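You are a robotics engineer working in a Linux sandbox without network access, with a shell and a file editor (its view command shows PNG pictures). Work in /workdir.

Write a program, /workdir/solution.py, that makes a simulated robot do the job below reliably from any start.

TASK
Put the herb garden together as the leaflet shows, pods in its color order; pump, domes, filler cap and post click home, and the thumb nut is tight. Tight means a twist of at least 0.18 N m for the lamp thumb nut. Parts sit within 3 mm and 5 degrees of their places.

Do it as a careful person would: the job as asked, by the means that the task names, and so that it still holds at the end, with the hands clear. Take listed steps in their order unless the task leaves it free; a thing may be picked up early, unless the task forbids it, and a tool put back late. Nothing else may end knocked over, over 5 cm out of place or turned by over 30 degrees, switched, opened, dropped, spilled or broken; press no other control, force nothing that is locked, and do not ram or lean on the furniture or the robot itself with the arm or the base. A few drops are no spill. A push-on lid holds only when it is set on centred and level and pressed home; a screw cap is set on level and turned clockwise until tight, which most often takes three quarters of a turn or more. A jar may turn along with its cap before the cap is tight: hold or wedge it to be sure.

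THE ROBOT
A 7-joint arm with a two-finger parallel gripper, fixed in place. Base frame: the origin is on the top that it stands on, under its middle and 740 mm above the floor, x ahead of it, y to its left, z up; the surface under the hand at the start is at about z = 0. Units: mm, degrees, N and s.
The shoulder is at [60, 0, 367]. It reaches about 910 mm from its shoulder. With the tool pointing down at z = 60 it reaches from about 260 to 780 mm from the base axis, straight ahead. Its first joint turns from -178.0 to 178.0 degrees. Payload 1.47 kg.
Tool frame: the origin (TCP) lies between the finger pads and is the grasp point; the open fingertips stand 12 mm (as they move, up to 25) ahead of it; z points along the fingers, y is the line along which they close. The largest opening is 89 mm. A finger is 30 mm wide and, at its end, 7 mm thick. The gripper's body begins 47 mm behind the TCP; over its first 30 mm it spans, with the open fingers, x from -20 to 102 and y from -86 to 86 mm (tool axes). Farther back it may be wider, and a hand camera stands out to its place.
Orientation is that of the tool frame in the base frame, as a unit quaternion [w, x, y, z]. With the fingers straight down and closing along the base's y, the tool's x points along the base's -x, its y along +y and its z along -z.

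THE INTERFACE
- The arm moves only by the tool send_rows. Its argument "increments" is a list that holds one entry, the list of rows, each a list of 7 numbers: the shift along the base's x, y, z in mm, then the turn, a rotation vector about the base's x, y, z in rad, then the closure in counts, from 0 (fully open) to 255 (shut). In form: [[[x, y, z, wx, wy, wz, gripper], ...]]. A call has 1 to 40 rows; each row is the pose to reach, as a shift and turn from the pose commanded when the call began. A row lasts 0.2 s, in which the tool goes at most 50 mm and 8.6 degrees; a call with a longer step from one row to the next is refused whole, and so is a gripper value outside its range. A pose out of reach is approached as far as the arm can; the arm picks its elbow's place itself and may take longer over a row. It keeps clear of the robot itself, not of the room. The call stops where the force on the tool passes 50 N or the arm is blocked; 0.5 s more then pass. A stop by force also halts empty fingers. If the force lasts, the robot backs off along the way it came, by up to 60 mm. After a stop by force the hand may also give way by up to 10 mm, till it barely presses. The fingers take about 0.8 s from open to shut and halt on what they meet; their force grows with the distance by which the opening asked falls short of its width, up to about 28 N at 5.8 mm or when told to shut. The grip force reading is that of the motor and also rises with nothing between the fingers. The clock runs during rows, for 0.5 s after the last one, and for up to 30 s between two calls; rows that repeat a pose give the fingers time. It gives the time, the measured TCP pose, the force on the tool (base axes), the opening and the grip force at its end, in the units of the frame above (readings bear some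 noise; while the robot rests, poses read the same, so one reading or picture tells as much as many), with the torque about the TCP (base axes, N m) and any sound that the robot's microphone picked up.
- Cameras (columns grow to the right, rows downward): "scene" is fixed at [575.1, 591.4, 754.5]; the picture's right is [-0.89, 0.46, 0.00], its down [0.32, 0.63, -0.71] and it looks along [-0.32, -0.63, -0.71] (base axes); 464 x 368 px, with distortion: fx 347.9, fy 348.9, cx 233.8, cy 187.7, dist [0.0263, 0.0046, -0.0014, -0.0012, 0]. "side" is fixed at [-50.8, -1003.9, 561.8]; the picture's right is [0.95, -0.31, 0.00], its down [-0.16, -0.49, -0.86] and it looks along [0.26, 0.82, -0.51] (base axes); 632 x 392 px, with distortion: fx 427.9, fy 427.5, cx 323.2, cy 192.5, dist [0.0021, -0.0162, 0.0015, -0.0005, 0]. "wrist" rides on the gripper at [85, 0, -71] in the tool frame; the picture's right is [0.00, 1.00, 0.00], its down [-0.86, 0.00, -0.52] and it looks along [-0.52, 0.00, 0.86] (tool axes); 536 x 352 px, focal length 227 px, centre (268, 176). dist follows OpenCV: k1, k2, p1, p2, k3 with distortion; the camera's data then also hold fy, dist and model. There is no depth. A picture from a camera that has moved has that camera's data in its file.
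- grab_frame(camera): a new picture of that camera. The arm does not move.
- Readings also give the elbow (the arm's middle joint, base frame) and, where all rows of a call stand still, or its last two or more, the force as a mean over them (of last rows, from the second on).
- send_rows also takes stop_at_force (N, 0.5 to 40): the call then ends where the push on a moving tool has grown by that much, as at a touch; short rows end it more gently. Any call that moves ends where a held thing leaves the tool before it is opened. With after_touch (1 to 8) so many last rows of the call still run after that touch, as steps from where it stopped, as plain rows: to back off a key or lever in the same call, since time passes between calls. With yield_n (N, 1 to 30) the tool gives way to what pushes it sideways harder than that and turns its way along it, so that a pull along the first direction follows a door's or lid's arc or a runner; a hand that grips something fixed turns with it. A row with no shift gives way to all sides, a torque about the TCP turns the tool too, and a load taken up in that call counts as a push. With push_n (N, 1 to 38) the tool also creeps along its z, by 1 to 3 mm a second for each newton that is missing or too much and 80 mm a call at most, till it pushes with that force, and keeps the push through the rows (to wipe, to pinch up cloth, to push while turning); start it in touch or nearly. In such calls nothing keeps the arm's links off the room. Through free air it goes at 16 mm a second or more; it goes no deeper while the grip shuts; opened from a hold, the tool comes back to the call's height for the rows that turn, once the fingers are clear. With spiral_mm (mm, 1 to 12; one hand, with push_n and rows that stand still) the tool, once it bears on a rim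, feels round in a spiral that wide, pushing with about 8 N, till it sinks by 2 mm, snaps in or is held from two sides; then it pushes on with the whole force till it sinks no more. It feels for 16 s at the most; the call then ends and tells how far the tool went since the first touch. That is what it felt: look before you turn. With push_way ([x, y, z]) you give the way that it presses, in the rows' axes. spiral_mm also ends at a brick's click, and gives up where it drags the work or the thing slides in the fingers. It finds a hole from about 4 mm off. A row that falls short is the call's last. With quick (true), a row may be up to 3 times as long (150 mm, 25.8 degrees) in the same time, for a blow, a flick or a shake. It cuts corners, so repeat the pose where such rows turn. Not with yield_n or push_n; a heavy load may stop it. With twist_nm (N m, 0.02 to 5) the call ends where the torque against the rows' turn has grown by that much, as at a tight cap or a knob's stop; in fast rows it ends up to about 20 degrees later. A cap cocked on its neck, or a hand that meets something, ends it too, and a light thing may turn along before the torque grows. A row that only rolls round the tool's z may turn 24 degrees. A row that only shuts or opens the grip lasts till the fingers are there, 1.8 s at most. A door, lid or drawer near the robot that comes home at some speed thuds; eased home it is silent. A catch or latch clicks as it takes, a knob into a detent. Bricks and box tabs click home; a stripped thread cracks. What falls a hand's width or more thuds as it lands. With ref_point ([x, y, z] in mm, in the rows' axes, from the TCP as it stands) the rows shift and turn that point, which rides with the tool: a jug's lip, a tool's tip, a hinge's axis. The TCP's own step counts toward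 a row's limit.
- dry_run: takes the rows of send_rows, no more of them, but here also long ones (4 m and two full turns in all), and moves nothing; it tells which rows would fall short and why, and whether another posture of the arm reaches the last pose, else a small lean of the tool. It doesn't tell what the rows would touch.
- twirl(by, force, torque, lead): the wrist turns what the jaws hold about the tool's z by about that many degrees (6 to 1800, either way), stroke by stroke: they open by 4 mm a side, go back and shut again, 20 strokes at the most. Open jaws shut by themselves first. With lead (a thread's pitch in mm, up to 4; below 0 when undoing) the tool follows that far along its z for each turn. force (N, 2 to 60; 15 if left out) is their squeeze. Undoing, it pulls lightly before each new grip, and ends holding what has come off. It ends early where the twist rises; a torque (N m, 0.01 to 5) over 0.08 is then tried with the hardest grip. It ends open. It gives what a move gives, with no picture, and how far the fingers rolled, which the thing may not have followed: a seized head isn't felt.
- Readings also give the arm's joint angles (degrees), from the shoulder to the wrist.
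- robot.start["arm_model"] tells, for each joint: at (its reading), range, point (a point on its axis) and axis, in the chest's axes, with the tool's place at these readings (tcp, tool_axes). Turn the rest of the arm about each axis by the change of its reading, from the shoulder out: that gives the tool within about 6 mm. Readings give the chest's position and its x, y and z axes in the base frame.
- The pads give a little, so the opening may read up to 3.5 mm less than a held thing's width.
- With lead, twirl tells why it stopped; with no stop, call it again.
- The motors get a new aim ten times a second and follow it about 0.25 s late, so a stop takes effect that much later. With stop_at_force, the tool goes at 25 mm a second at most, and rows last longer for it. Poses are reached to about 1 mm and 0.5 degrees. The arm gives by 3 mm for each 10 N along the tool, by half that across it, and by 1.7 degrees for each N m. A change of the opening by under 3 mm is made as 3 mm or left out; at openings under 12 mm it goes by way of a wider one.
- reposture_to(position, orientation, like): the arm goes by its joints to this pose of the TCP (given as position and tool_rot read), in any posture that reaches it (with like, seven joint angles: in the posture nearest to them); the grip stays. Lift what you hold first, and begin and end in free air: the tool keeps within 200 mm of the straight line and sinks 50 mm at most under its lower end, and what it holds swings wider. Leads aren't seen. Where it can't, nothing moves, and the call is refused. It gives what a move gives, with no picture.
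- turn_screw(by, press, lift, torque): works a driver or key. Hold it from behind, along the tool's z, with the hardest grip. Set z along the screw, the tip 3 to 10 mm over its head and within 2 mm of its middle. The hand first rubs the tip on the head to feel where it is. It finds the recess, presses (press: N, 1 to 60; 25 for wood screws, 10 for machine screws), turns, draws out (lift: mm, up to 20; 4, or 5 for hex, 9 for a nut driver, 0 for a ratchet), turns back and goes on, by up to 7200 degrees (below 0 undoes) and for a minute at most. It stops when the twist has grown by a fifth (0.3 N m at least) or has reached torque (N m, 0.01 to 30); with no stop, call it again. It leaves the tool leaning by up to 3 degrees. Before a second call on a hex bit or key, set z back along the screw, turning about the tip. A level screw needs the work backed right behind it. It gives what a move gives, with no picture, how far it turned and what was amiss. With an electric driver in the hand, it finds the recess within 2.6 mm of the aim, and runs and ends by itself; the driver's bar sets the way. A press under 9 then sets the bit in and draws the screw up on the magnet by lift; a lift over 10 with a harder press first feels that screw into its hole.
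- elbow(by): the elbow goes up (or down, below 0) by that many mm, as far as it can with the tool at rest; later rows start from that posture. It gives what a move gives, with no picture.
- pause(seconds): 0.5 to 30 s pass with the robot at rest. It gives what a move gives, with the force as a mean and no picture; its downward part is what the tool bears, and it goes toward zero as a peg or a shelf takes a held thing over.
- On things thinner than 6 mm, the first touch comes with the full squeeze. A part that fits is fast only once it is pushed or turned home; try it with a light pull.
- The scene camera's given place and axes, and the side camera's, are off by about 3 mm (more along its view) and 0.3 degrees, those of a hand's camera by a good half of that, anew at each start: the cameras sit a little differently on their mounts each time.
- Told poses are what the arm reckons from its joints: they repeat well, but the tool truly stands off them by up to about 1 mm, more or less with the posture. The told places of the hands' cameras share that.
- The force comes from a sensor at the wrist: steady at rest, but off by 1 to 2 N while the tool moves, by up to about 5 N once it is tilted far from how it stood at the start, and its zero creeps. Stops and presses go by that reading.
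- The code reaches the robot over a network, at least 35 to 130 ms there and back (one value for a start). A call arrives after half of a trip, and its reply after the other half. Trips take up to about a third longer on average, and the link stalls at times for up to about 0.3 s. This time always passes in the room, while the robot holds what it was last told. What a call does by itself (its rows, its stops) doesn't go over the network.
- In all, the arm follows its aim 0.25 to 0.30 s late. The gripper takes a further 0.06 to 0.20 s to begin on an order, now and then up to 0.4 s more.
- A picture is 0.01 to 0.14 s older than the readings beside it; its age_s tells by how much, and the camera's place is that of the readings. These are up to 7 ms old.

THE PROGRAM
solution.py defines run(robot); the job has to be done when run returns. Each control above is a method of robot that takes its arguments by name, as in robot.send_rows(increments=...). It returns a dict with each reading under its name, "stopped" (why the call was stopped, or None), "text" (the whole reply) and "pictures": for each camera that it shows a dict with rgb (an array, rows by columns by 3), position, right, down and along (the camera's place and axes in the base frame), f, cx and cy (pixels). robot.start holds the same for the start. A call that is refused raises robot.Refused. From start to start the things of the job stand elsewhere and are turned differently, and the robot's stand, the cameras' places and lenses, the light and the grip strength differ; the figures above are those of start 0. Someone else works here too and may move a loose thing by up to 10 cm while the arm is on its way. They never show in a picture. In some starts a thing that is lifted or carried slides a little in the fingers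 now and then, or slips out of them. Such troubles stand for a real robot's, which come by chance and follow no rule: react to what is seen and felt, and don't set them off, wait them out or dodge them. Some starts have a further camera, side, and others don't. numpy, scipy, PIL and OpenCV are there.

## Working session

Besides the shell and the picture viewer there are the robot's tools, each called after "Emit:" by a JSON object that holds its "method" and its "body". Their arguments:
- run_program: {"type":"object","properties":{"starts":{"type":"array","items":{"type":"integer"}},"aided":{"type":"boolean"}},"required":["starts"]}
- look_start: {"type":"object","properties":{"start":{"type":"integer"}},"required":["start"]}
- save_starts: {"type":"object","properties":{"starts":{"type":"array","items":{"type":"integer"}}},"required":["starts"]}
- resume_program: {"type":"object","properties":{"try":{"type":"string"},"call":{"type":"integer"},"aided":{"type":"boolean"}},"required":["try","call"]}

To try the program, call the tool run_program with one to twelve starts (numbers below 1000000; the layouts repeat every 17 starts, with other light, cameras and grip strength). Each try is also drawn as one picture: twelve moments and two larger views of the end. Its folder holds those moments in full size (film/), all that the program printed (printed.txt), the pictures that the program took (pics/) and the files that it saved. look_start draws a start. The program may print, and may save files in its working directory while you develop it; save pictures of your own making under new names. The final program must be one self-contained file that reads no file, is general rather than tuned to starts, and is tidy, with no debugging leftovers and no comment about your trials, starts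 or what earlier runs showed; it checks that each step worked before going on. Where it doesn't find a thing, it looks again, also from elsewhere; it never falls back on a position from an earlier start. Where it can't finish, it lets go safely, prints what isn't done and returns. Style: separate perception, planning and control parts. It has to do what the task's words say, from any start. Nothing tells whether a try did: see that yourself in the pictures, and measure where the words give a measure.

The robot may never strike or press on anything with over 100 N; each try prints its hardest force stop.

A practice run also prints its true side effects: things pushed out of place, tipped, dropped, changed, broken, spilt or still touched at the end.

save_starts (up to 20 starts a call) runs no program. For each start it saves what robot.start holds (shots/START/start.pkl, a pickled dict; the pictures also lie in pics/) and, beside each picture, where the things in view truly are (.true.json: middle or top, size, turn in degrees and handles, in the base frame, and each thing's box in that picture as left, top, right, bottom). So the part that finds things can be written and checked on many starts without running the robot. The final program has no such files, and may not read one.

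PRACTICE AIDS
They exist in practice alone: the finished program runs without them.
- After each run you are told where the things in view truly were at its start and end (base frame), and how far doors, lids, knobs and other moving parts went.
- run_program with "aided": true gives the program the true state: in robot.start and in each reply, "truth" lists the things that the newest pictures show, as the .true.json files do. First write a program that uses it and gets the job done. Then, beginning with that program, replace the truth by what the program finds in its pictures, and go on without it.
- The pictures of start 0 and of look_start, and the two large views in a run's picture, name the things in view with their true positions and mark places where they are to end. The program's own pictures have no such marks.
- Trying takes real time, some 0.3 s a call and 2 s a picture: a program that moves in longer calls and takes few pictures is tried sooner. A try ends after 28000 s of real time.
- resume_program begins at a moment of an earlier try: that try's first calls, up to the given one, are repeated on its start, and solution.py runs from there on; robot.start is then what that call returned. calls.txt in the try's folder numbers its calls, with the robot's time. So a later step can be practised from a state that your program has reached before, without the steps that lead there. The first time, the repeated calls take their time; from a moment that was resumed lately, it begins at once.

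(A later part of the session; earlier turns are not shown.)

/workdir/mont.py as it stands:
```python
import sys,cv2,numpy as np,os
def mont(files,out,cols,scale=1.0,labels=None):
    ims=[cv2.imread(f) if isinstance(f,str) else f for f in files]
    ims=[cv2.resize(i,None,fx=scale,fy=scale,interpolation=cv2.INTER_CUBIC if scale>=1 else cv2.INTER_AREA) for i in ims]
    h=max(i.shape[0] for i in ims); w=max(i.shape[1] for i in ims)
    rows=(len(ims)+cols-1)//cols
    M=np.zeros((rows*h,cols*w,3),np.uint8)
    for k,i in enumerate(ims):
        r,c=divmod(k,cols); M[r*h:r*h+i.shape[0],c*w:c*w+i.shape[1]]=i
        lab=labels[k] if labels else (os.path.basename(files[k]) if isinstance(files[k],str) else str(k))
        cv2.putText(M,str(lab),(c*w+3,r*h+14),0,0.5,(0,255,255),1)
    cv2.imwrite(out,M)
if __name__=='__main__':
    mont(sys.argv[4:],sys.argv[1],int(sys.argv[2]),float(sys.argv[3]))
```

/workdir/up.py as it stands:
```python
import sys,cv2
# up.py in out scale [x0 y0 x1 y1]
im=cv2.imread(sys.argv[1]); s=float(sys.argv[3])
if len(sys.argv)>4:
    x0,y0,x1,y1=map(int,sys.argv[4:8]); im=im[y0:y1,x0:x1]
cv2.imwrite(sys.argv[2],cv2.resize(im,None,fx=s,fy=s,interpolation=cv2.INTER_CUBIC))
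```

```bash
cd /workdir; ls runs/002_start0 runs/002_start0/*/; head -c 5000 runs/002_start0/printed.txt; cat runs/002_start0/calls.txt
```

```text
runs/002_start0:
calls.txt
film
film.png
pics
printed.txt
solution.py

runs/002_start0/film/:
00_0s.png
01_0s.png
02_5s.png
03_5s.png
04_5s.png
05_5s.png
06_12s.png
07_12s.png
08_12s.png
09_12s.png
10_14s.png
11_14s.png

runs/002_start0/pics/:
000_scene.json
000_scene.png
000_side.json
000_side.png
000_wrist.json
000_wrist.png
003_wrist.json
003_wrist.png
006_wrist.json
006_wrist.png
008_wrist.json
008_wrist.png
010_wrist.json
010_wrist.png
012_wrist.json
012_wrist.png
015_wrist.json
015_wrist.png
017_wrist.json
017_wrist.png
dict_keys(['stopped', 'text', 'time', 'position', 'tool_rot', 'force', 'torque', 'gripper_width', 'finger_force', 'joint angles', 'elbow', 'chest position', 'chest axes', 'truth', 'pictures', 'arm_model'])
[{"name": "herb garden tank", "centre": [250.0, -92.0, 44.0], "size": [310.0, 162.0, 88.0], "yaw": -84.0, "tilt": 0, "foot_top_z": [0.0, 88.0]}, {"name": "planting deck", "centre": [315.0, 165.0, 18.0], "size": [310.0, 130.0, 35.0], "yaw": 0.0, "tilt": 0, "foot_top_z": [0.0, 35.0]}, {"name": "grow basket", "centre": [-5.0, -373.0, 29.0], "size": [49.0, 49.0, 57.0], "yaw": -31.0, "tilt": 0, "foot_top_z": [0.0, 57.0]}, {"name": "basil seed pod", "centre": [396.0, -467.0, 32.0], "size": [30.0, 30.0, 64.0], "yaw": 131.0, "tilt": 0, "foot_top_z": [0.0, 64.0]}, {"name": "grow basket", "centre": [165.0, -299.0, 29.0], "size": [49.0, 49.0, 57.0], "yaw": -177.0, "tilt": 0, "foot_top_z": [0.0, 57.0]}, {"name": "chive seed pod", "centre": [558.0, -347.0, 32.0], "size": [30.0, 30.0, 64.0], "yaw": -111.0, "tilt": 0, "foot_top_z": [0.0, 64.0]}, {"name": "grow basket", "centre": [129.0, -492.0, 29.0], "size": [49.0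, 49.0, 57.0], "yaw": -76.0, "tilt": 0, "foot_top_z": [0.0, 57.0]}, {"name": "dill seed pod", "centre": [62.0, -473.0, 32.0], "size": [30.0, 30.0, 64.0], "yaw": 69.0, "tilt": 0, "foot_top_z": [0.0, 64.0]}, {"name": "grow basket", "centre": [222.0, -417.0, 29.0], "size": [49.0, 49.0, 57.0], "yaw": 53.0, "tilt": 0, "foot_top_z": [0.0, 57.0]}, {"name": "thyme seed pod", "centre": [137.0, -605.0, 32.0], "size": [30.0, 30.0, 64.0], "yaw": 112.0, "tilt": 0, "foot_top_z": [0.0, 64.0]}, {"name": "water gauge", "centre": [397.0, -383.0, 57.0], "size": [22.0, 22.0, 98.0], "yaw": -94.0, "tilt": 0, "foot_top_z": [8.0, 106.0]}, {"name": "grow lamp", "centre": [438.0, -95.0, 12.0], "size": [260.0, 99.0, 24.0], "yaw": -95.0, "tilt": 0, "foot_top_z": [0.0, 24.0]}, {"name": "water pump", "centre": [101.0, -229.0, 20.0], "size": [52.0, 36.0, 40.0], "yaw": -152.0, "tilt": 0, "foot_top_z": [0.0, 40.0]}, {"name": "grow dome", "centre": [203.0, 290.0, 19.0], "size": [47.0, 47.0, 38.0], "yaw": -69.0, "tilt": 0, "foot_top_z": [0.0, 38.0]}, {"name": "grow dome", "centre": [314.0, 334.0, 19.0], "size": [47.0, 47.0, 38.0], "yaw": -168.0, "tilt": 0, "foot_top_z": [0.0, 38.0]}, {"name": "grow dome", "centre": [435.0, 313.0, 19.0], "size": [47.0, 47.0, 38.0], "yaw": 102.0, "tilt": 0, "foot_top_z": [0.0, 38.0]}]
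time: 1.4
position: [276.7, -263.4, 419.4]
tool_rot: [0.0, 0.0, 1.0, 0.0]
force: [0.2, 0.4, -0.3]
torque: [-0.05, 0.03, -0.02]
gripper_width: 88.8
finger_force: 0.0
joint angles: [-56.8, -27.0, 4.9, 127.3, 2.3, 79.7, 127.2]
elbow: [15.9, 75.0, 652.0]
joints allow a turn about the tool's z of: [110.0, -360.0]
chest position: [-0.0, 0.0, 366.9]
chest axes: [[1.0, 0.0, 0.0], [0.0, 1.0, 0.0], [0.0, 0.0, 1.0]]
dict_keys(['stopped', 'text', 'time', 'position', 'tool_rot', 'force', 'torque', 'gripper_width', 'finger_force', 'joint angles', 'elbow', "joints allow a turn about the tool's z of", 'chest position', 'chest axes', 'truth', 'pictures']) []
time: 3.6
position: [419.9, -69.3, 400.0]
tool_rot: [-0.001, -0.001, 1.0, 0.0]
force: [0.2, 0.0, -0.2]
torque: [-0.01, 0.03, 0.0]
gripper_width: 88.8
finger_force: 0.1
joint angles: [-46.2, -25.5, 29.0, 126.1, 12.3, 76.9, 157.4]
elbow: [20.0, 79.0, 650.9]
joints allow a turn about the tool's z of: [80.0, -350.0]
chest position: [-0.0, 0.0, 366.9]
chest axes: [[1.0, 0.0001, 0.0], [-0.0001, 1.0, 0.0], [0.0, 0.0, 1.0]]
dict_keys(['stopped', 'text', 'time', 'position', 'tool_rot', 'force', 'torque', 'gripper_width', 'finger_force', 'joint angles', 'elbow', "joints allow a turn about the tool's z of", 'chest position', 'chest axes', 'truth', 'pictures']) []
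taken dict_keys(['stopped', 'text', 'taken', 'truth', 'pictures'])
[{"name": "herb garden tank", "centre": [250.0, -92.0, 44.0], "size": [310.0, 162.0, 88.0], "yaw": -84.0, "tilt": 0, "foot_top_z": [0.0, 88.0]}, {"name": "planting deck", "centre": [315.0, 165.0, 18.0], "size": [310.0, 130.0, 35.0], "yaw": 0.0, "tilt": 0, "foot_top_z": [0.0, 35.0]}, {"name": "grow basket", "centre": [-5.0, -373.0, 29.0], "size": [49.0, 49.0, 57.0], "yaw": -31.0, "tilt": 0, "foot_top_z": [0.0, 57.0]}, {"name": "basil seed pod", "centre": [396.0, -467.0, 32.0], "size": [30.0, 30.0, 64.0], "yaw": 131.0, "tilt": 0, "foot_top_z": [0.0, 64.0]}, {"name": "grow basket", "centre": [165.0, -299.0, 29.0], "size": [49.0, 49.0, 57.0], "yaw": -177.0, "tilt": 0, "foot_top_z": [0.0, 57.0]}, {"name": "chive seed pod", "centre": [558.0, -347.0, 32.0], "size": [30.0, 30.0, 64.0], "yaw": -111.0, "tilt": 0, "foot_top_z": [0.0, 64.0]}, {"name": "grow basket", "centre": [129.0, -492.0, 29.0], "size": [49.0, 49.0, 57.0], "yaw": -76.0, "tilt": 0, "foot_top_z": [0.0, 57.0]}, {"name": "dill seed pod", "centre": [62.0, -473.0, 32.0], "size": [30.0, 30.0, 64.0], "yaw": 69.0, "tilt": 0, "foot_top_z": [0.0, 64.0]}, {"name": "grow basket", "centre": [222.0, -417.0, 29.0], "size": [49.0, 49.0, 57.1 1.4 s send_rows
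2 3.6 s send_rows
3 3.8 s grab_frame
4 5.2 s send_rows
5 5.3 s grab_frame
6 6.6 s send_rows
7 6.7 s grab_frame
8 8.4 s send_rows
9 8.5 s grab_frame
10 9.8 s send_rows
11 9.9 s grab_frame
12 11.5 s send_rows
13 11.6 s grab_frame
14 13.5 s send_rows
15 13.6 s grab_frame
```

View /workdir/runs/002_start0/film.png

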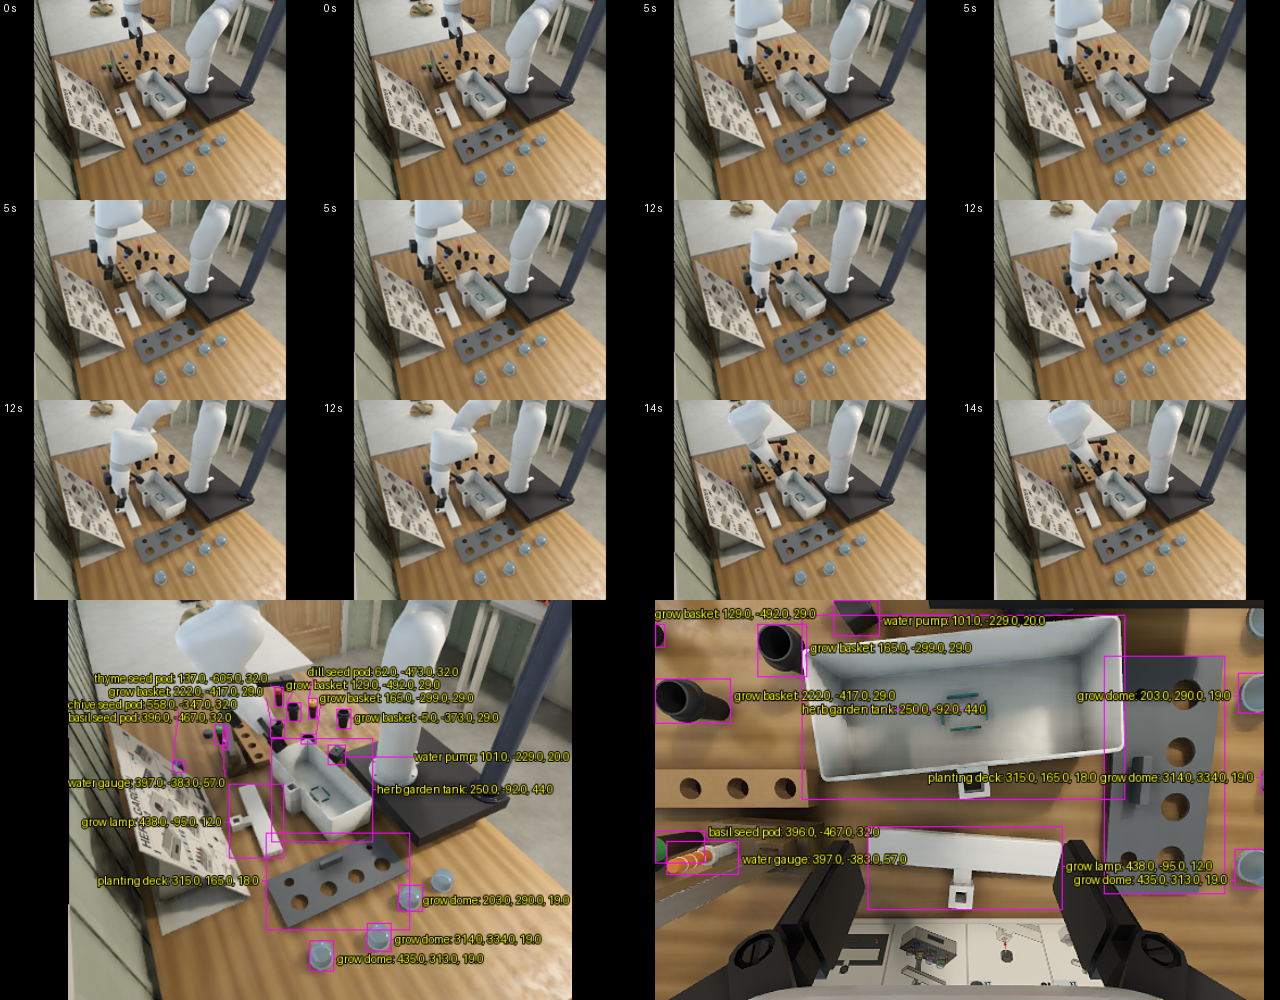

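```bash
cd /workdir; python3 -c "
from mont import mont
import cv2,glob
fs=sorted(glob.glob('runs/002_start0/pics/*wrist.png'))[1:7]
mont([cv2.imread(f)[::-1,::-1].copy() for f in fs],'v/a.png',2,1.8,labels=fs)
"
```

```text
(no output)
```

View /workdir/v/a.png

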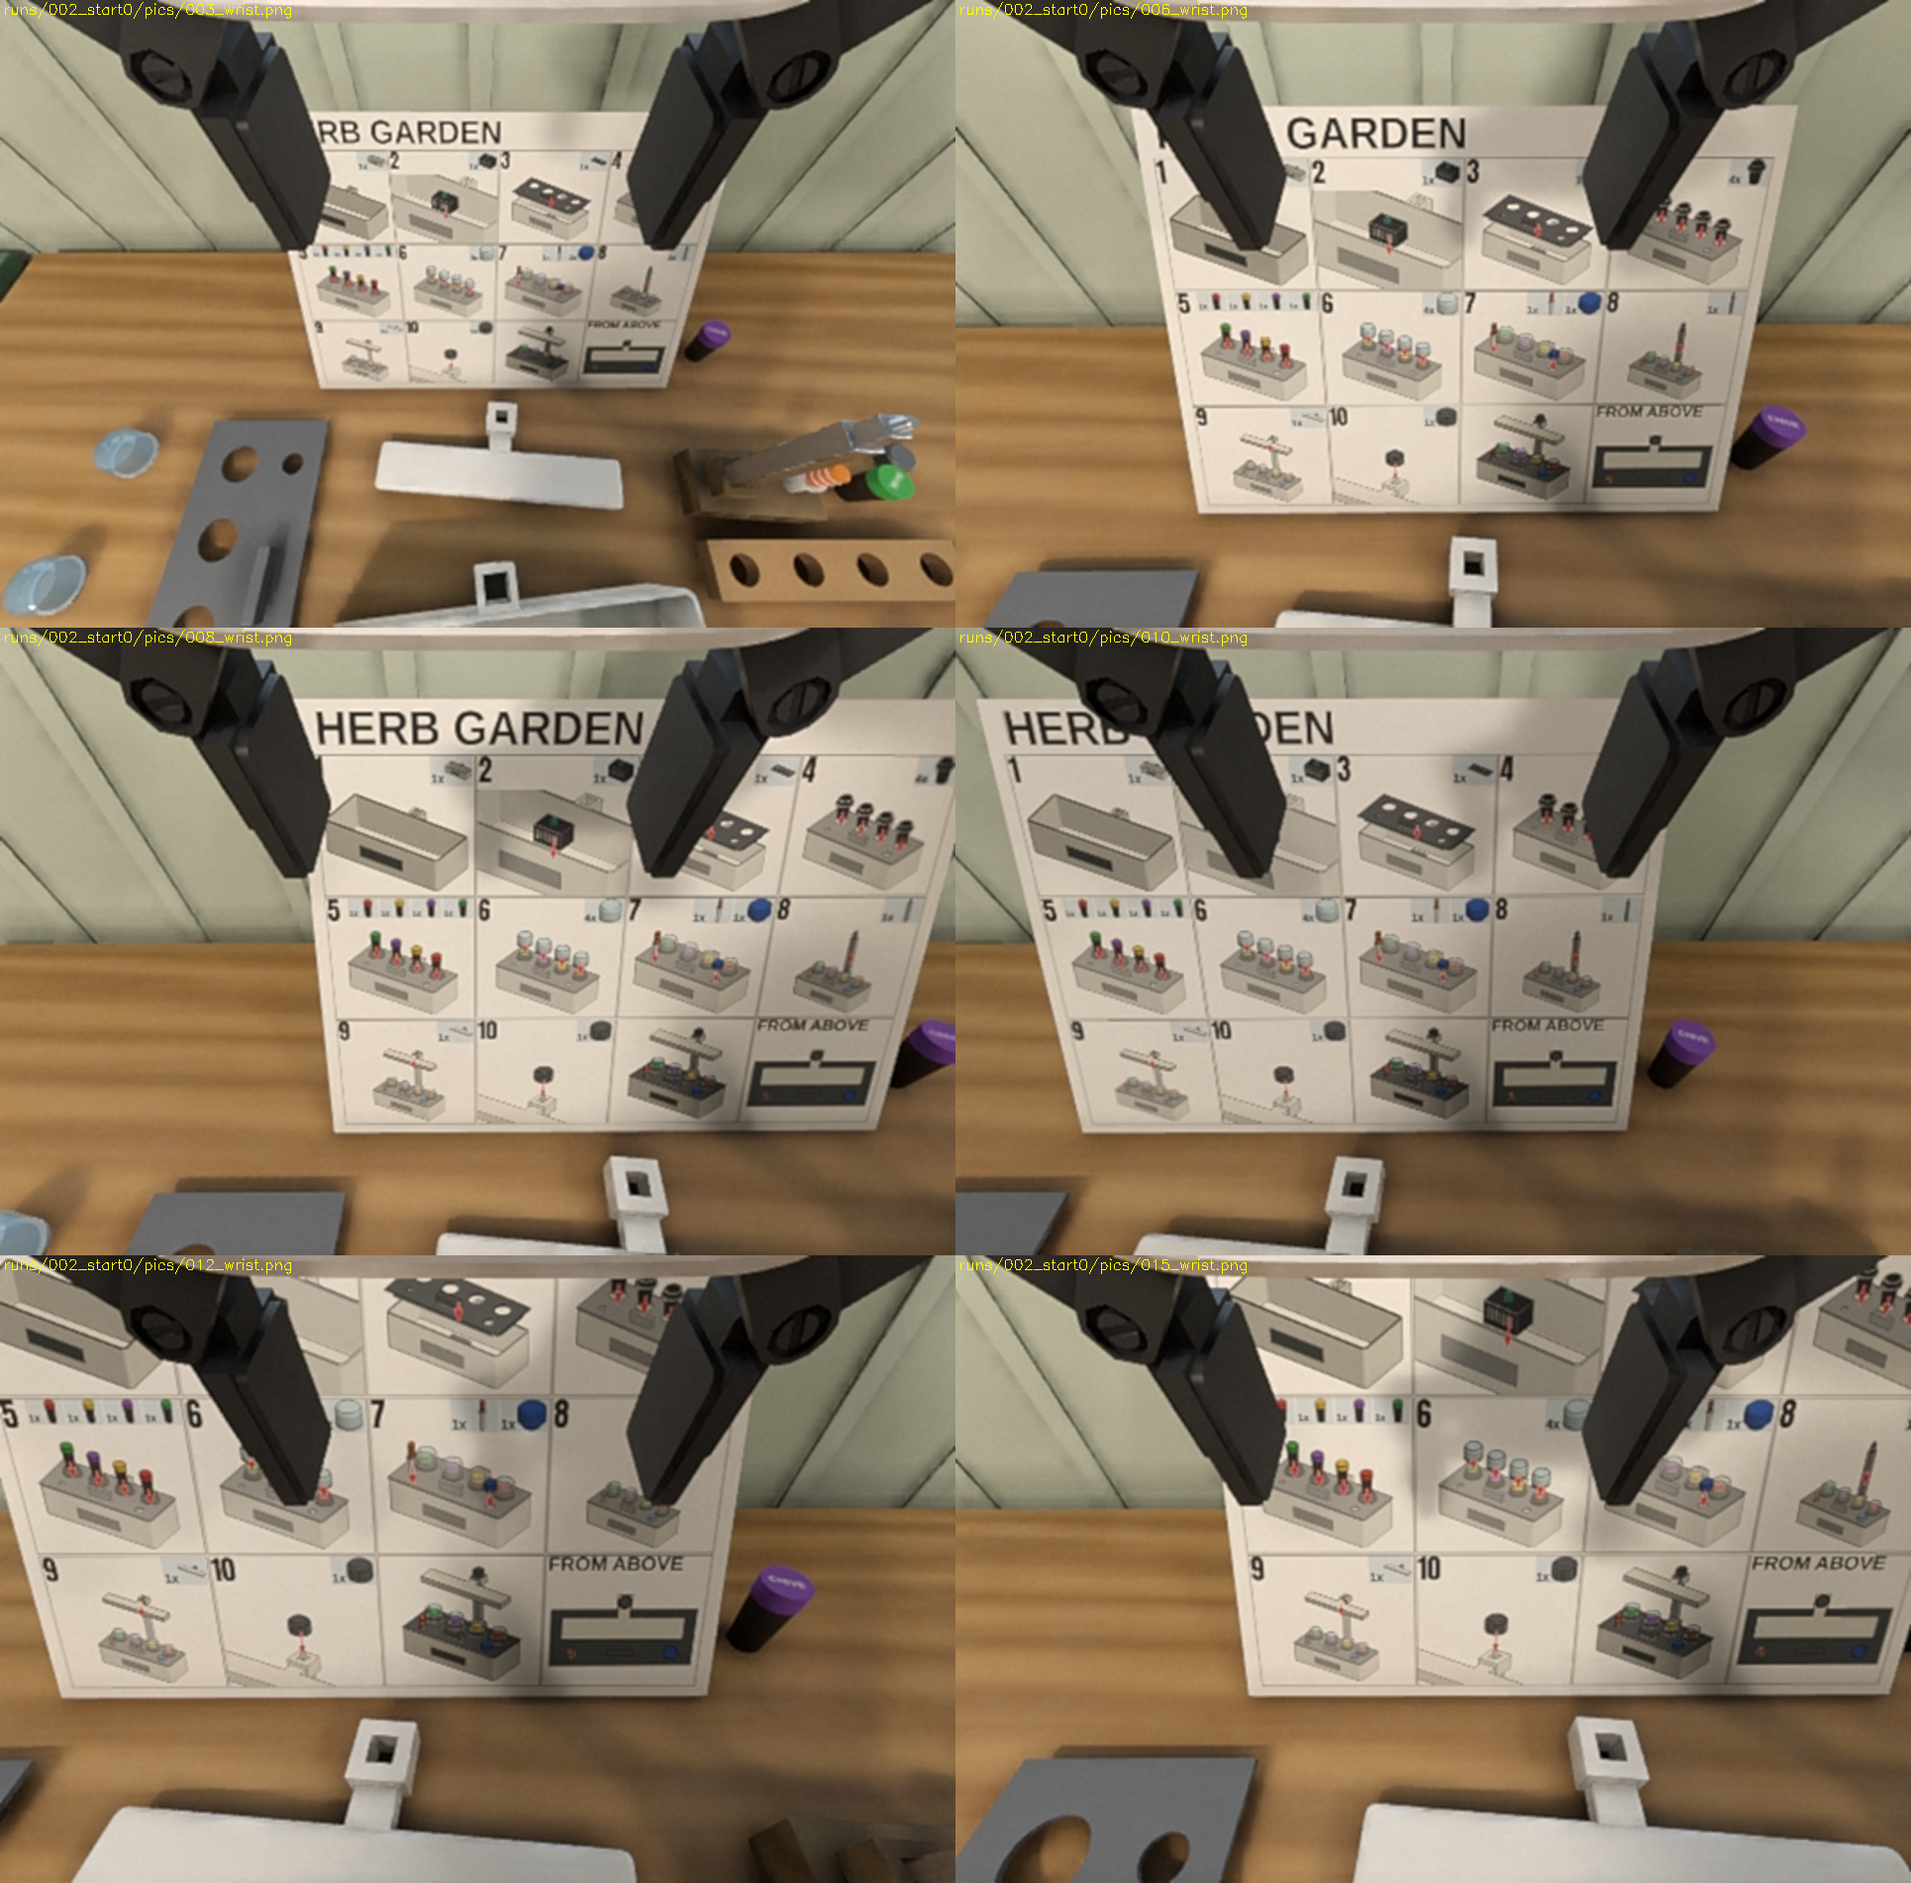

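```bash
cd /workdir
cat > ex.py <<'E'
import numpy as np, json
from scipy.spatial.transform import Rotation as Rot
def q2R(q): return Rot.from_quat([q[1],q[2],q[3],q[0]])
def down(yaw,pitch=0):
    return Rot.from_euler('z',yaw,degrees=True)*Rot.from_euler('y',180-pitch,degrees=True)
class A:
    def __init__(s,robot):
        s.r=robot; st=robot.start; s.p=np.array(st['position'],float); s.R=q2R(st['tool_rot']); s.g=0; s.last=st
    def go(s,p,R=None,g=None,step=40,show=False,**kw):
        if g is not None: s.g=g
        R=s.R if R is None else R
        p=np.array(p,float); d=p-s.p; w=(R*s.R.inv()).as_rotvec()
        n=min(40,int(max(np.linalg.norm(d)/step,np.degrees(np.linalg.norm(w))/7,1))+1)
        rows=[[*(d*k/n),*(w*k/n),s.g] for k in range(1,n+1)]
        r=s.r.send_rows(increments=[rows],**kw); s.p=p; s.R=R; s.last=r
        e=np.linalg.norm(np.array(r['position'])-p)
        if r['stopped'] or e>3 or show: print('go',p,r['text'])
        if r['stopped'] or e>3: s.p=np.array(r['position']); s.R=q2R(r['tool_rot'])
        return r
    def view(s,target,dist,yaw,elev,off=0):
        # camera at dist from target, looking along heading yaw, elev deg below the horizontal; target 'off' deg above picture centre
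        pitch=90-elev-31.1+off
        R=down(yaw,pitch); e=np.radians(elev); y=np.radians(yaw)
        c=np.array(target)-dist*np.array([np.cos(e)*np.cos(y),np.cos(e)*np.sin(y),-np.sin(e)])
        p=c-R.apply([85,0,-71])
        s.go(p,R); print('view',target,np.round(p),s.last['joint angles']); return s.r.grab_frame(camera='wrist')
E
cat > solution.py <<'E'
exec(open('/workdir/ex.py').read())
def run(robot):
    a=A(robot)
    a.go([277,-264,400],down(0))
    # tank
    a.view([250,-92,60],330,0,90,10); a.view([250,-92,0],260,-40,85,5)
    a.view([320,-85,80],170,-10,80,5)
    a.view([250,-92,60],330,-84,70,10)
    # lamp
    a.view([440,-95,20],230,-5,80,10); a.view([470,-95,20],170,-70,60,5)
    a.go([400,-50,300],down(0))
    # deck
    a.view([315,165,10],300,80,85,10); a.view([340,165,10],230,80,55,10); a.view([400,165,10],230,10,70,10)
    # domes
    a.view([435,313,20],170,40,85,10); a.view([435,313,20],170,40,55,5); a.view([435,313,20],190,40,35,0)
    robot.grab_frame(camera='scene'); robot.grab_frame(camera='side')
    a.go([350,100,400],down(0))
    a.go([277,-264,400],down(-40))
    # post
    a.view([395,-320,200],170,-40,80,5); a.view([395,-320,200],170,-40,40,0); a.view([395,-330,120],270,-40,40,0)
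    a.go([277,-364,300],down(-40))
    a.view([397,-383,80],180,-10,50,0)
    a.go([277,-464,300],down(-40))
    a.view([410,-500,20],190,-40,55,0); a.view([410,-520,20],190,-40,85,0)
    a.view([260,-560,20],170,-60,85,0); a.view([260,-560,20],170,-60,45,0)
    a.view([137,-605,40],170,-70,45,0)
    a.view([222,-417,40],170,-70,50,0);a.view([222,-417,40],170,-70,85,0)
    a.go([150,-350,300],down(-90))
    a.view([101,-229,30],230,-100,90,0)
    a.view([-5,-373,30],190,-130,60,0)
    robot.grab_frame(camera='scene'); robot.grab_frame(camera='side')
E
```

```text
(no output)
```

Emit:
{"method": "run_program", "body": {"starts": [0]}}

```text
start 0: the program ran to its end; ended at 74 s after 61 calls; force stops 0; side effects: none; picture: runs/003_start0/film.png
truly, at the start (base frame, mm): herb garden tank middle [250.0, -92.0, 44.0], turned -84.0 degrees; planting deck middle [315.0, 165.0, 18.0], turned 0.0 degrees; grow basket middle [-5.0, -373.0, 29.0], turned -31.0 degrees; basil seed pod middle [396.0, -467.0, 32.0], turned 131.0 degrees; grow basket middle [165.0, -299.0, 29.0], turned -177.0 degrees; chive seed pod middle [558.0, -347.0, 32.0], turned -111.0 degrees; grow basket middle [129.0, -492.0, 29.0], turned -76.0 degrees; dill seed pod middle [62.0, -473.0, 32.0], turned 69.0 degrees; grow basket middle [222.0, -417.0, 29.0], turned 53.0 degrees; thyme seed pod middle [137.0, -605.0, 32.0], turned 112.0 degrees; water gauge middle [397.0, -383.0, 57.0], turned -94.0 degrees; grow lamp middle [438.0, -95.0, 12.0], turned -95.0 degrees; water pump middle [101.0, -229.0, 20.0], turned -152.0 degrees; grow dome middle [203.0, 290.0, 19.0], turned -69.0 degrees; grow dome middle [314.0, 334.0, 19.0], turned -168.0 degrees; grow dome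 middle [435.0, 313.0, 19.0], turned 102.0 degrees
truly, at the end (base frame, mm): herb garden tank middle [250.0, -92.0, 44.0], turned -84.0 degrees; planting deck middle [315.0, 165.0, 18.0], turned 0.0 degrees; grow basket middle [-5.0, -373.0, 29.0], turned -31.0 degrees; basil seed pod middle [396.0, -467.0, 32.0], turned 131.0 degrees; grow basket middle [165.0, -299.0, 29.0], turned -177.0 degrees; chive seed pod middle [558.0, -347.0, 32.0], turned -111.0 degrees; grow basket middle [129.0, -492.0, 29.0], turned -76.0 degrees; dill seed pod middle [62.0, -473.0, 32.0], turned 69.0 degrees; grow basket middle [222.0, -417.0, 29.0], turned 53.0 degrees; thyme seed pod middle [137.0, -605.0, 32.0], turned 112.0 degrees; water gauge middle [397.0, -383.0, 57.0], turned -94.0 degrees; grow lamp middle [438.0, -95.0, 12.0], turned -95.0 degrees; water pump middle [101.0, -229.0, 20.0], turned -152.0 degrees; grow dome middle [203.0, 290.0, 19.0], turned -69.0 degrees; grow dome middle [314.0, 334.0, 19.0], turned -168.0 degrees; grow dome middle [435.0, 313.0, 19.0], turned 102.0 degrees
; short by 23.0 mm and 3.0 degrees)
joints allow a turn about the tool's z of: [0.0, -360.0]
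chest position: [-0.0, 0.0, 366.9]
chest axes: [[1.0, 0.0, 0.0], [0.0, 1.0, 0.0], [0.0, 0.0, 1.0]]
view [395, -320, 200] [ 420. -341.  276.] [-35.8, 20.9, -8.5, 96.7, 2.0, 79.0, 175.2]
view [395, -320, 200] [ 374. -303.  270.] [60.2, 42.3, -108.4, 142.3, 61.7, 49.1, 132.0]
view [395, -330, 120] [ 316. -264.  254.] [72.8, 49.8, -118.7, 155.7, 64.9, 51.3, 127.4]
view [397, -383, 80] [ 377. -379.  161.] [5.7, 31.2, -59.2, 125.1, 51.1, 42.6, 102.1]
view [410, -500, 20] [ 395. -488.  111.] [-12.7, 54.7, -52.8, 98.2, 55.5, 52.9, 132.0]
go [ 431.86066524 -538.34327614  108.12220532] time: 55.9
position: [424.2, -525.9, 108.8]
tool_rot: [-0.16, 0.338, 0.926, 0.058]
force: [0.4, 0.3, 0.3]
torque: [-0.07, 0.04, 0.03]
gripper_width: 88.8
finger_force: 0.1
joint angles: [-45.1, 83.3, -47.6, 22.8, 40.6, 99.4, 158.1]
elbow: [241.1, -236.0, 365.9]
out of reach, approached as far as the arm can: row 5 (row 5: the arm is stretched; short by 15.0 mm and 7.0 degrees)
joints allow a turn about the tool's z of: [20.0, -340.0]
chest position: [-0.0, 0.0, 366.9]
chest axes: [[1.0, 0.0, 0.0], [0.0, 1.0, 0.0], [0.0, 0.0, 1.0]]
view [410, -520, 20] [ 432. -538.  108.] [-45.1, 83.3, -47.6, 22.8, 40.6, 99.4, 158.1]
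go [ 275.14009331 -586.22341084   88.19831136] time: 58.0
position: [343.2, -556.4, 97.9]
tool_rot: [-0.178, 0.421, 0.885, 0.086]
force: [-0.3, 0.1, 0.6]
torque: [-0.05, -0.05, 0.01]
gripper_width: 88.8
finger_force: 0.0
joint angles: [-57.4, 84.7, -28.4, 17.7, 23.1, 101.7, 164.9]
elbow: [198.0, -262.8, 347.9]
out of reach, approached as far as the arm can: row 3 (row 3: the arm is stretched; short by 11.0 mm and 1.0 degrees)
joints allow a turn about the tool's z of: [10.0, -350.0]
chest position: [-0.0, 0.0, 366.9]
chest axes: [[1.0, 0.0, 0.0], [0.0, 1.0, 0.0], [0.0, 0.0, 1.0]]
view [260, -560, 20] [ 275. -586.   88.] [-57.4, 84.7, -28.4, 17.7, 23.1, 101.7, 164.9]
view [260, -560, 20] [ 250. -542.   92.] [-37.6, 41.8, -33.4, 112.3, 56.1, 26.7, 128.6]
view [137, -605, 40] [ 130. -586.  112.] [-47.5, 42.9, -38.3, 108.9, 55.9, 32.1, 127.7]
view [222, -417, 40] [ 217. -404.  113.] [-15.8, 23.4, -46.6, 141.0, 50.1, 19.9, 144.2]
view [222, -417, 40] [ 232. -445.  108.] [-33.6, 50.3, -44.5, 95.6, 31.8, 76.6, 159.4]
view [101, -229, 30] [  95. -265.  155.] [-6.4, 34.6, -81.7, 140.6, 37.3, 75.2, 160.1]
view [-5, -373, 30] [   2. -364.  122.] [-16.1, 41.6, -78.2, 144.0, 62.6, 47.7, 166.3]
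```

```bash
cd /workdir; python3 -c "
from mont import mont
import cv2,glob
fs=sorted(glob.glob('runs/003_start0/pics/*wrist.png'))[1:]
print(fs)
L=[f[-13:-10] for f in fs]
mont(fs[:9],'v/a.png',3,1.2,labels=L[:9])
mont(fs[9:18],'v/b.png',3,1.2,labels=L[9:18])
mont(fs[18:],'v/c.png',3,1.2,labels=L[18:])
"
```

```text
['runs/003_start0/pics/003_wrist.png', 'runs/003_start0/pics/006_wrist.png', 'runs/003_start0/pics/008_wrist.png', 'runs/003_start0/pics/011_wrist.png', 'runs/003_start0/pics/013_wrist.png', 'runs/003_start0/pics/016_wrist.png', 'runs/003_start0/pics/020_wrist.png', 'runs/003_start0/pics/022_wrist.png', 'runs/003_start0/pics/025_wrist.png', 'runs/003_start0/pics/027_wrist.png', 'runs/003_start0/pics/029_wrist.png', 'runs/003_start0/pics/031_wrist.png', 'runs/003_start0/pics/039_wrist.png', 'runs/003_start0/pics/041_wrist.png', 'runs/003_start0/pics/043_wrist.png', 'runs/003_start0/pics/047_wrist.png', 'runs/003_start0/pics/051_wrist.png', 'runs/003_start0/pics/053_wrist.png', 'runs/003_start0/pics/055_wrist.png', 'runs/003_start0/pics/058_wrist.png', 'runs/003_start0/pics/060_wrist.png', 'runs/003_start0/pics/062_wrist.png', 'runs/003_start0/pics/065_wrist.png', 'runs/003_start0/pics/068_wrist.png', 'runs/003_start0/pics/071_wrist.png']
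```

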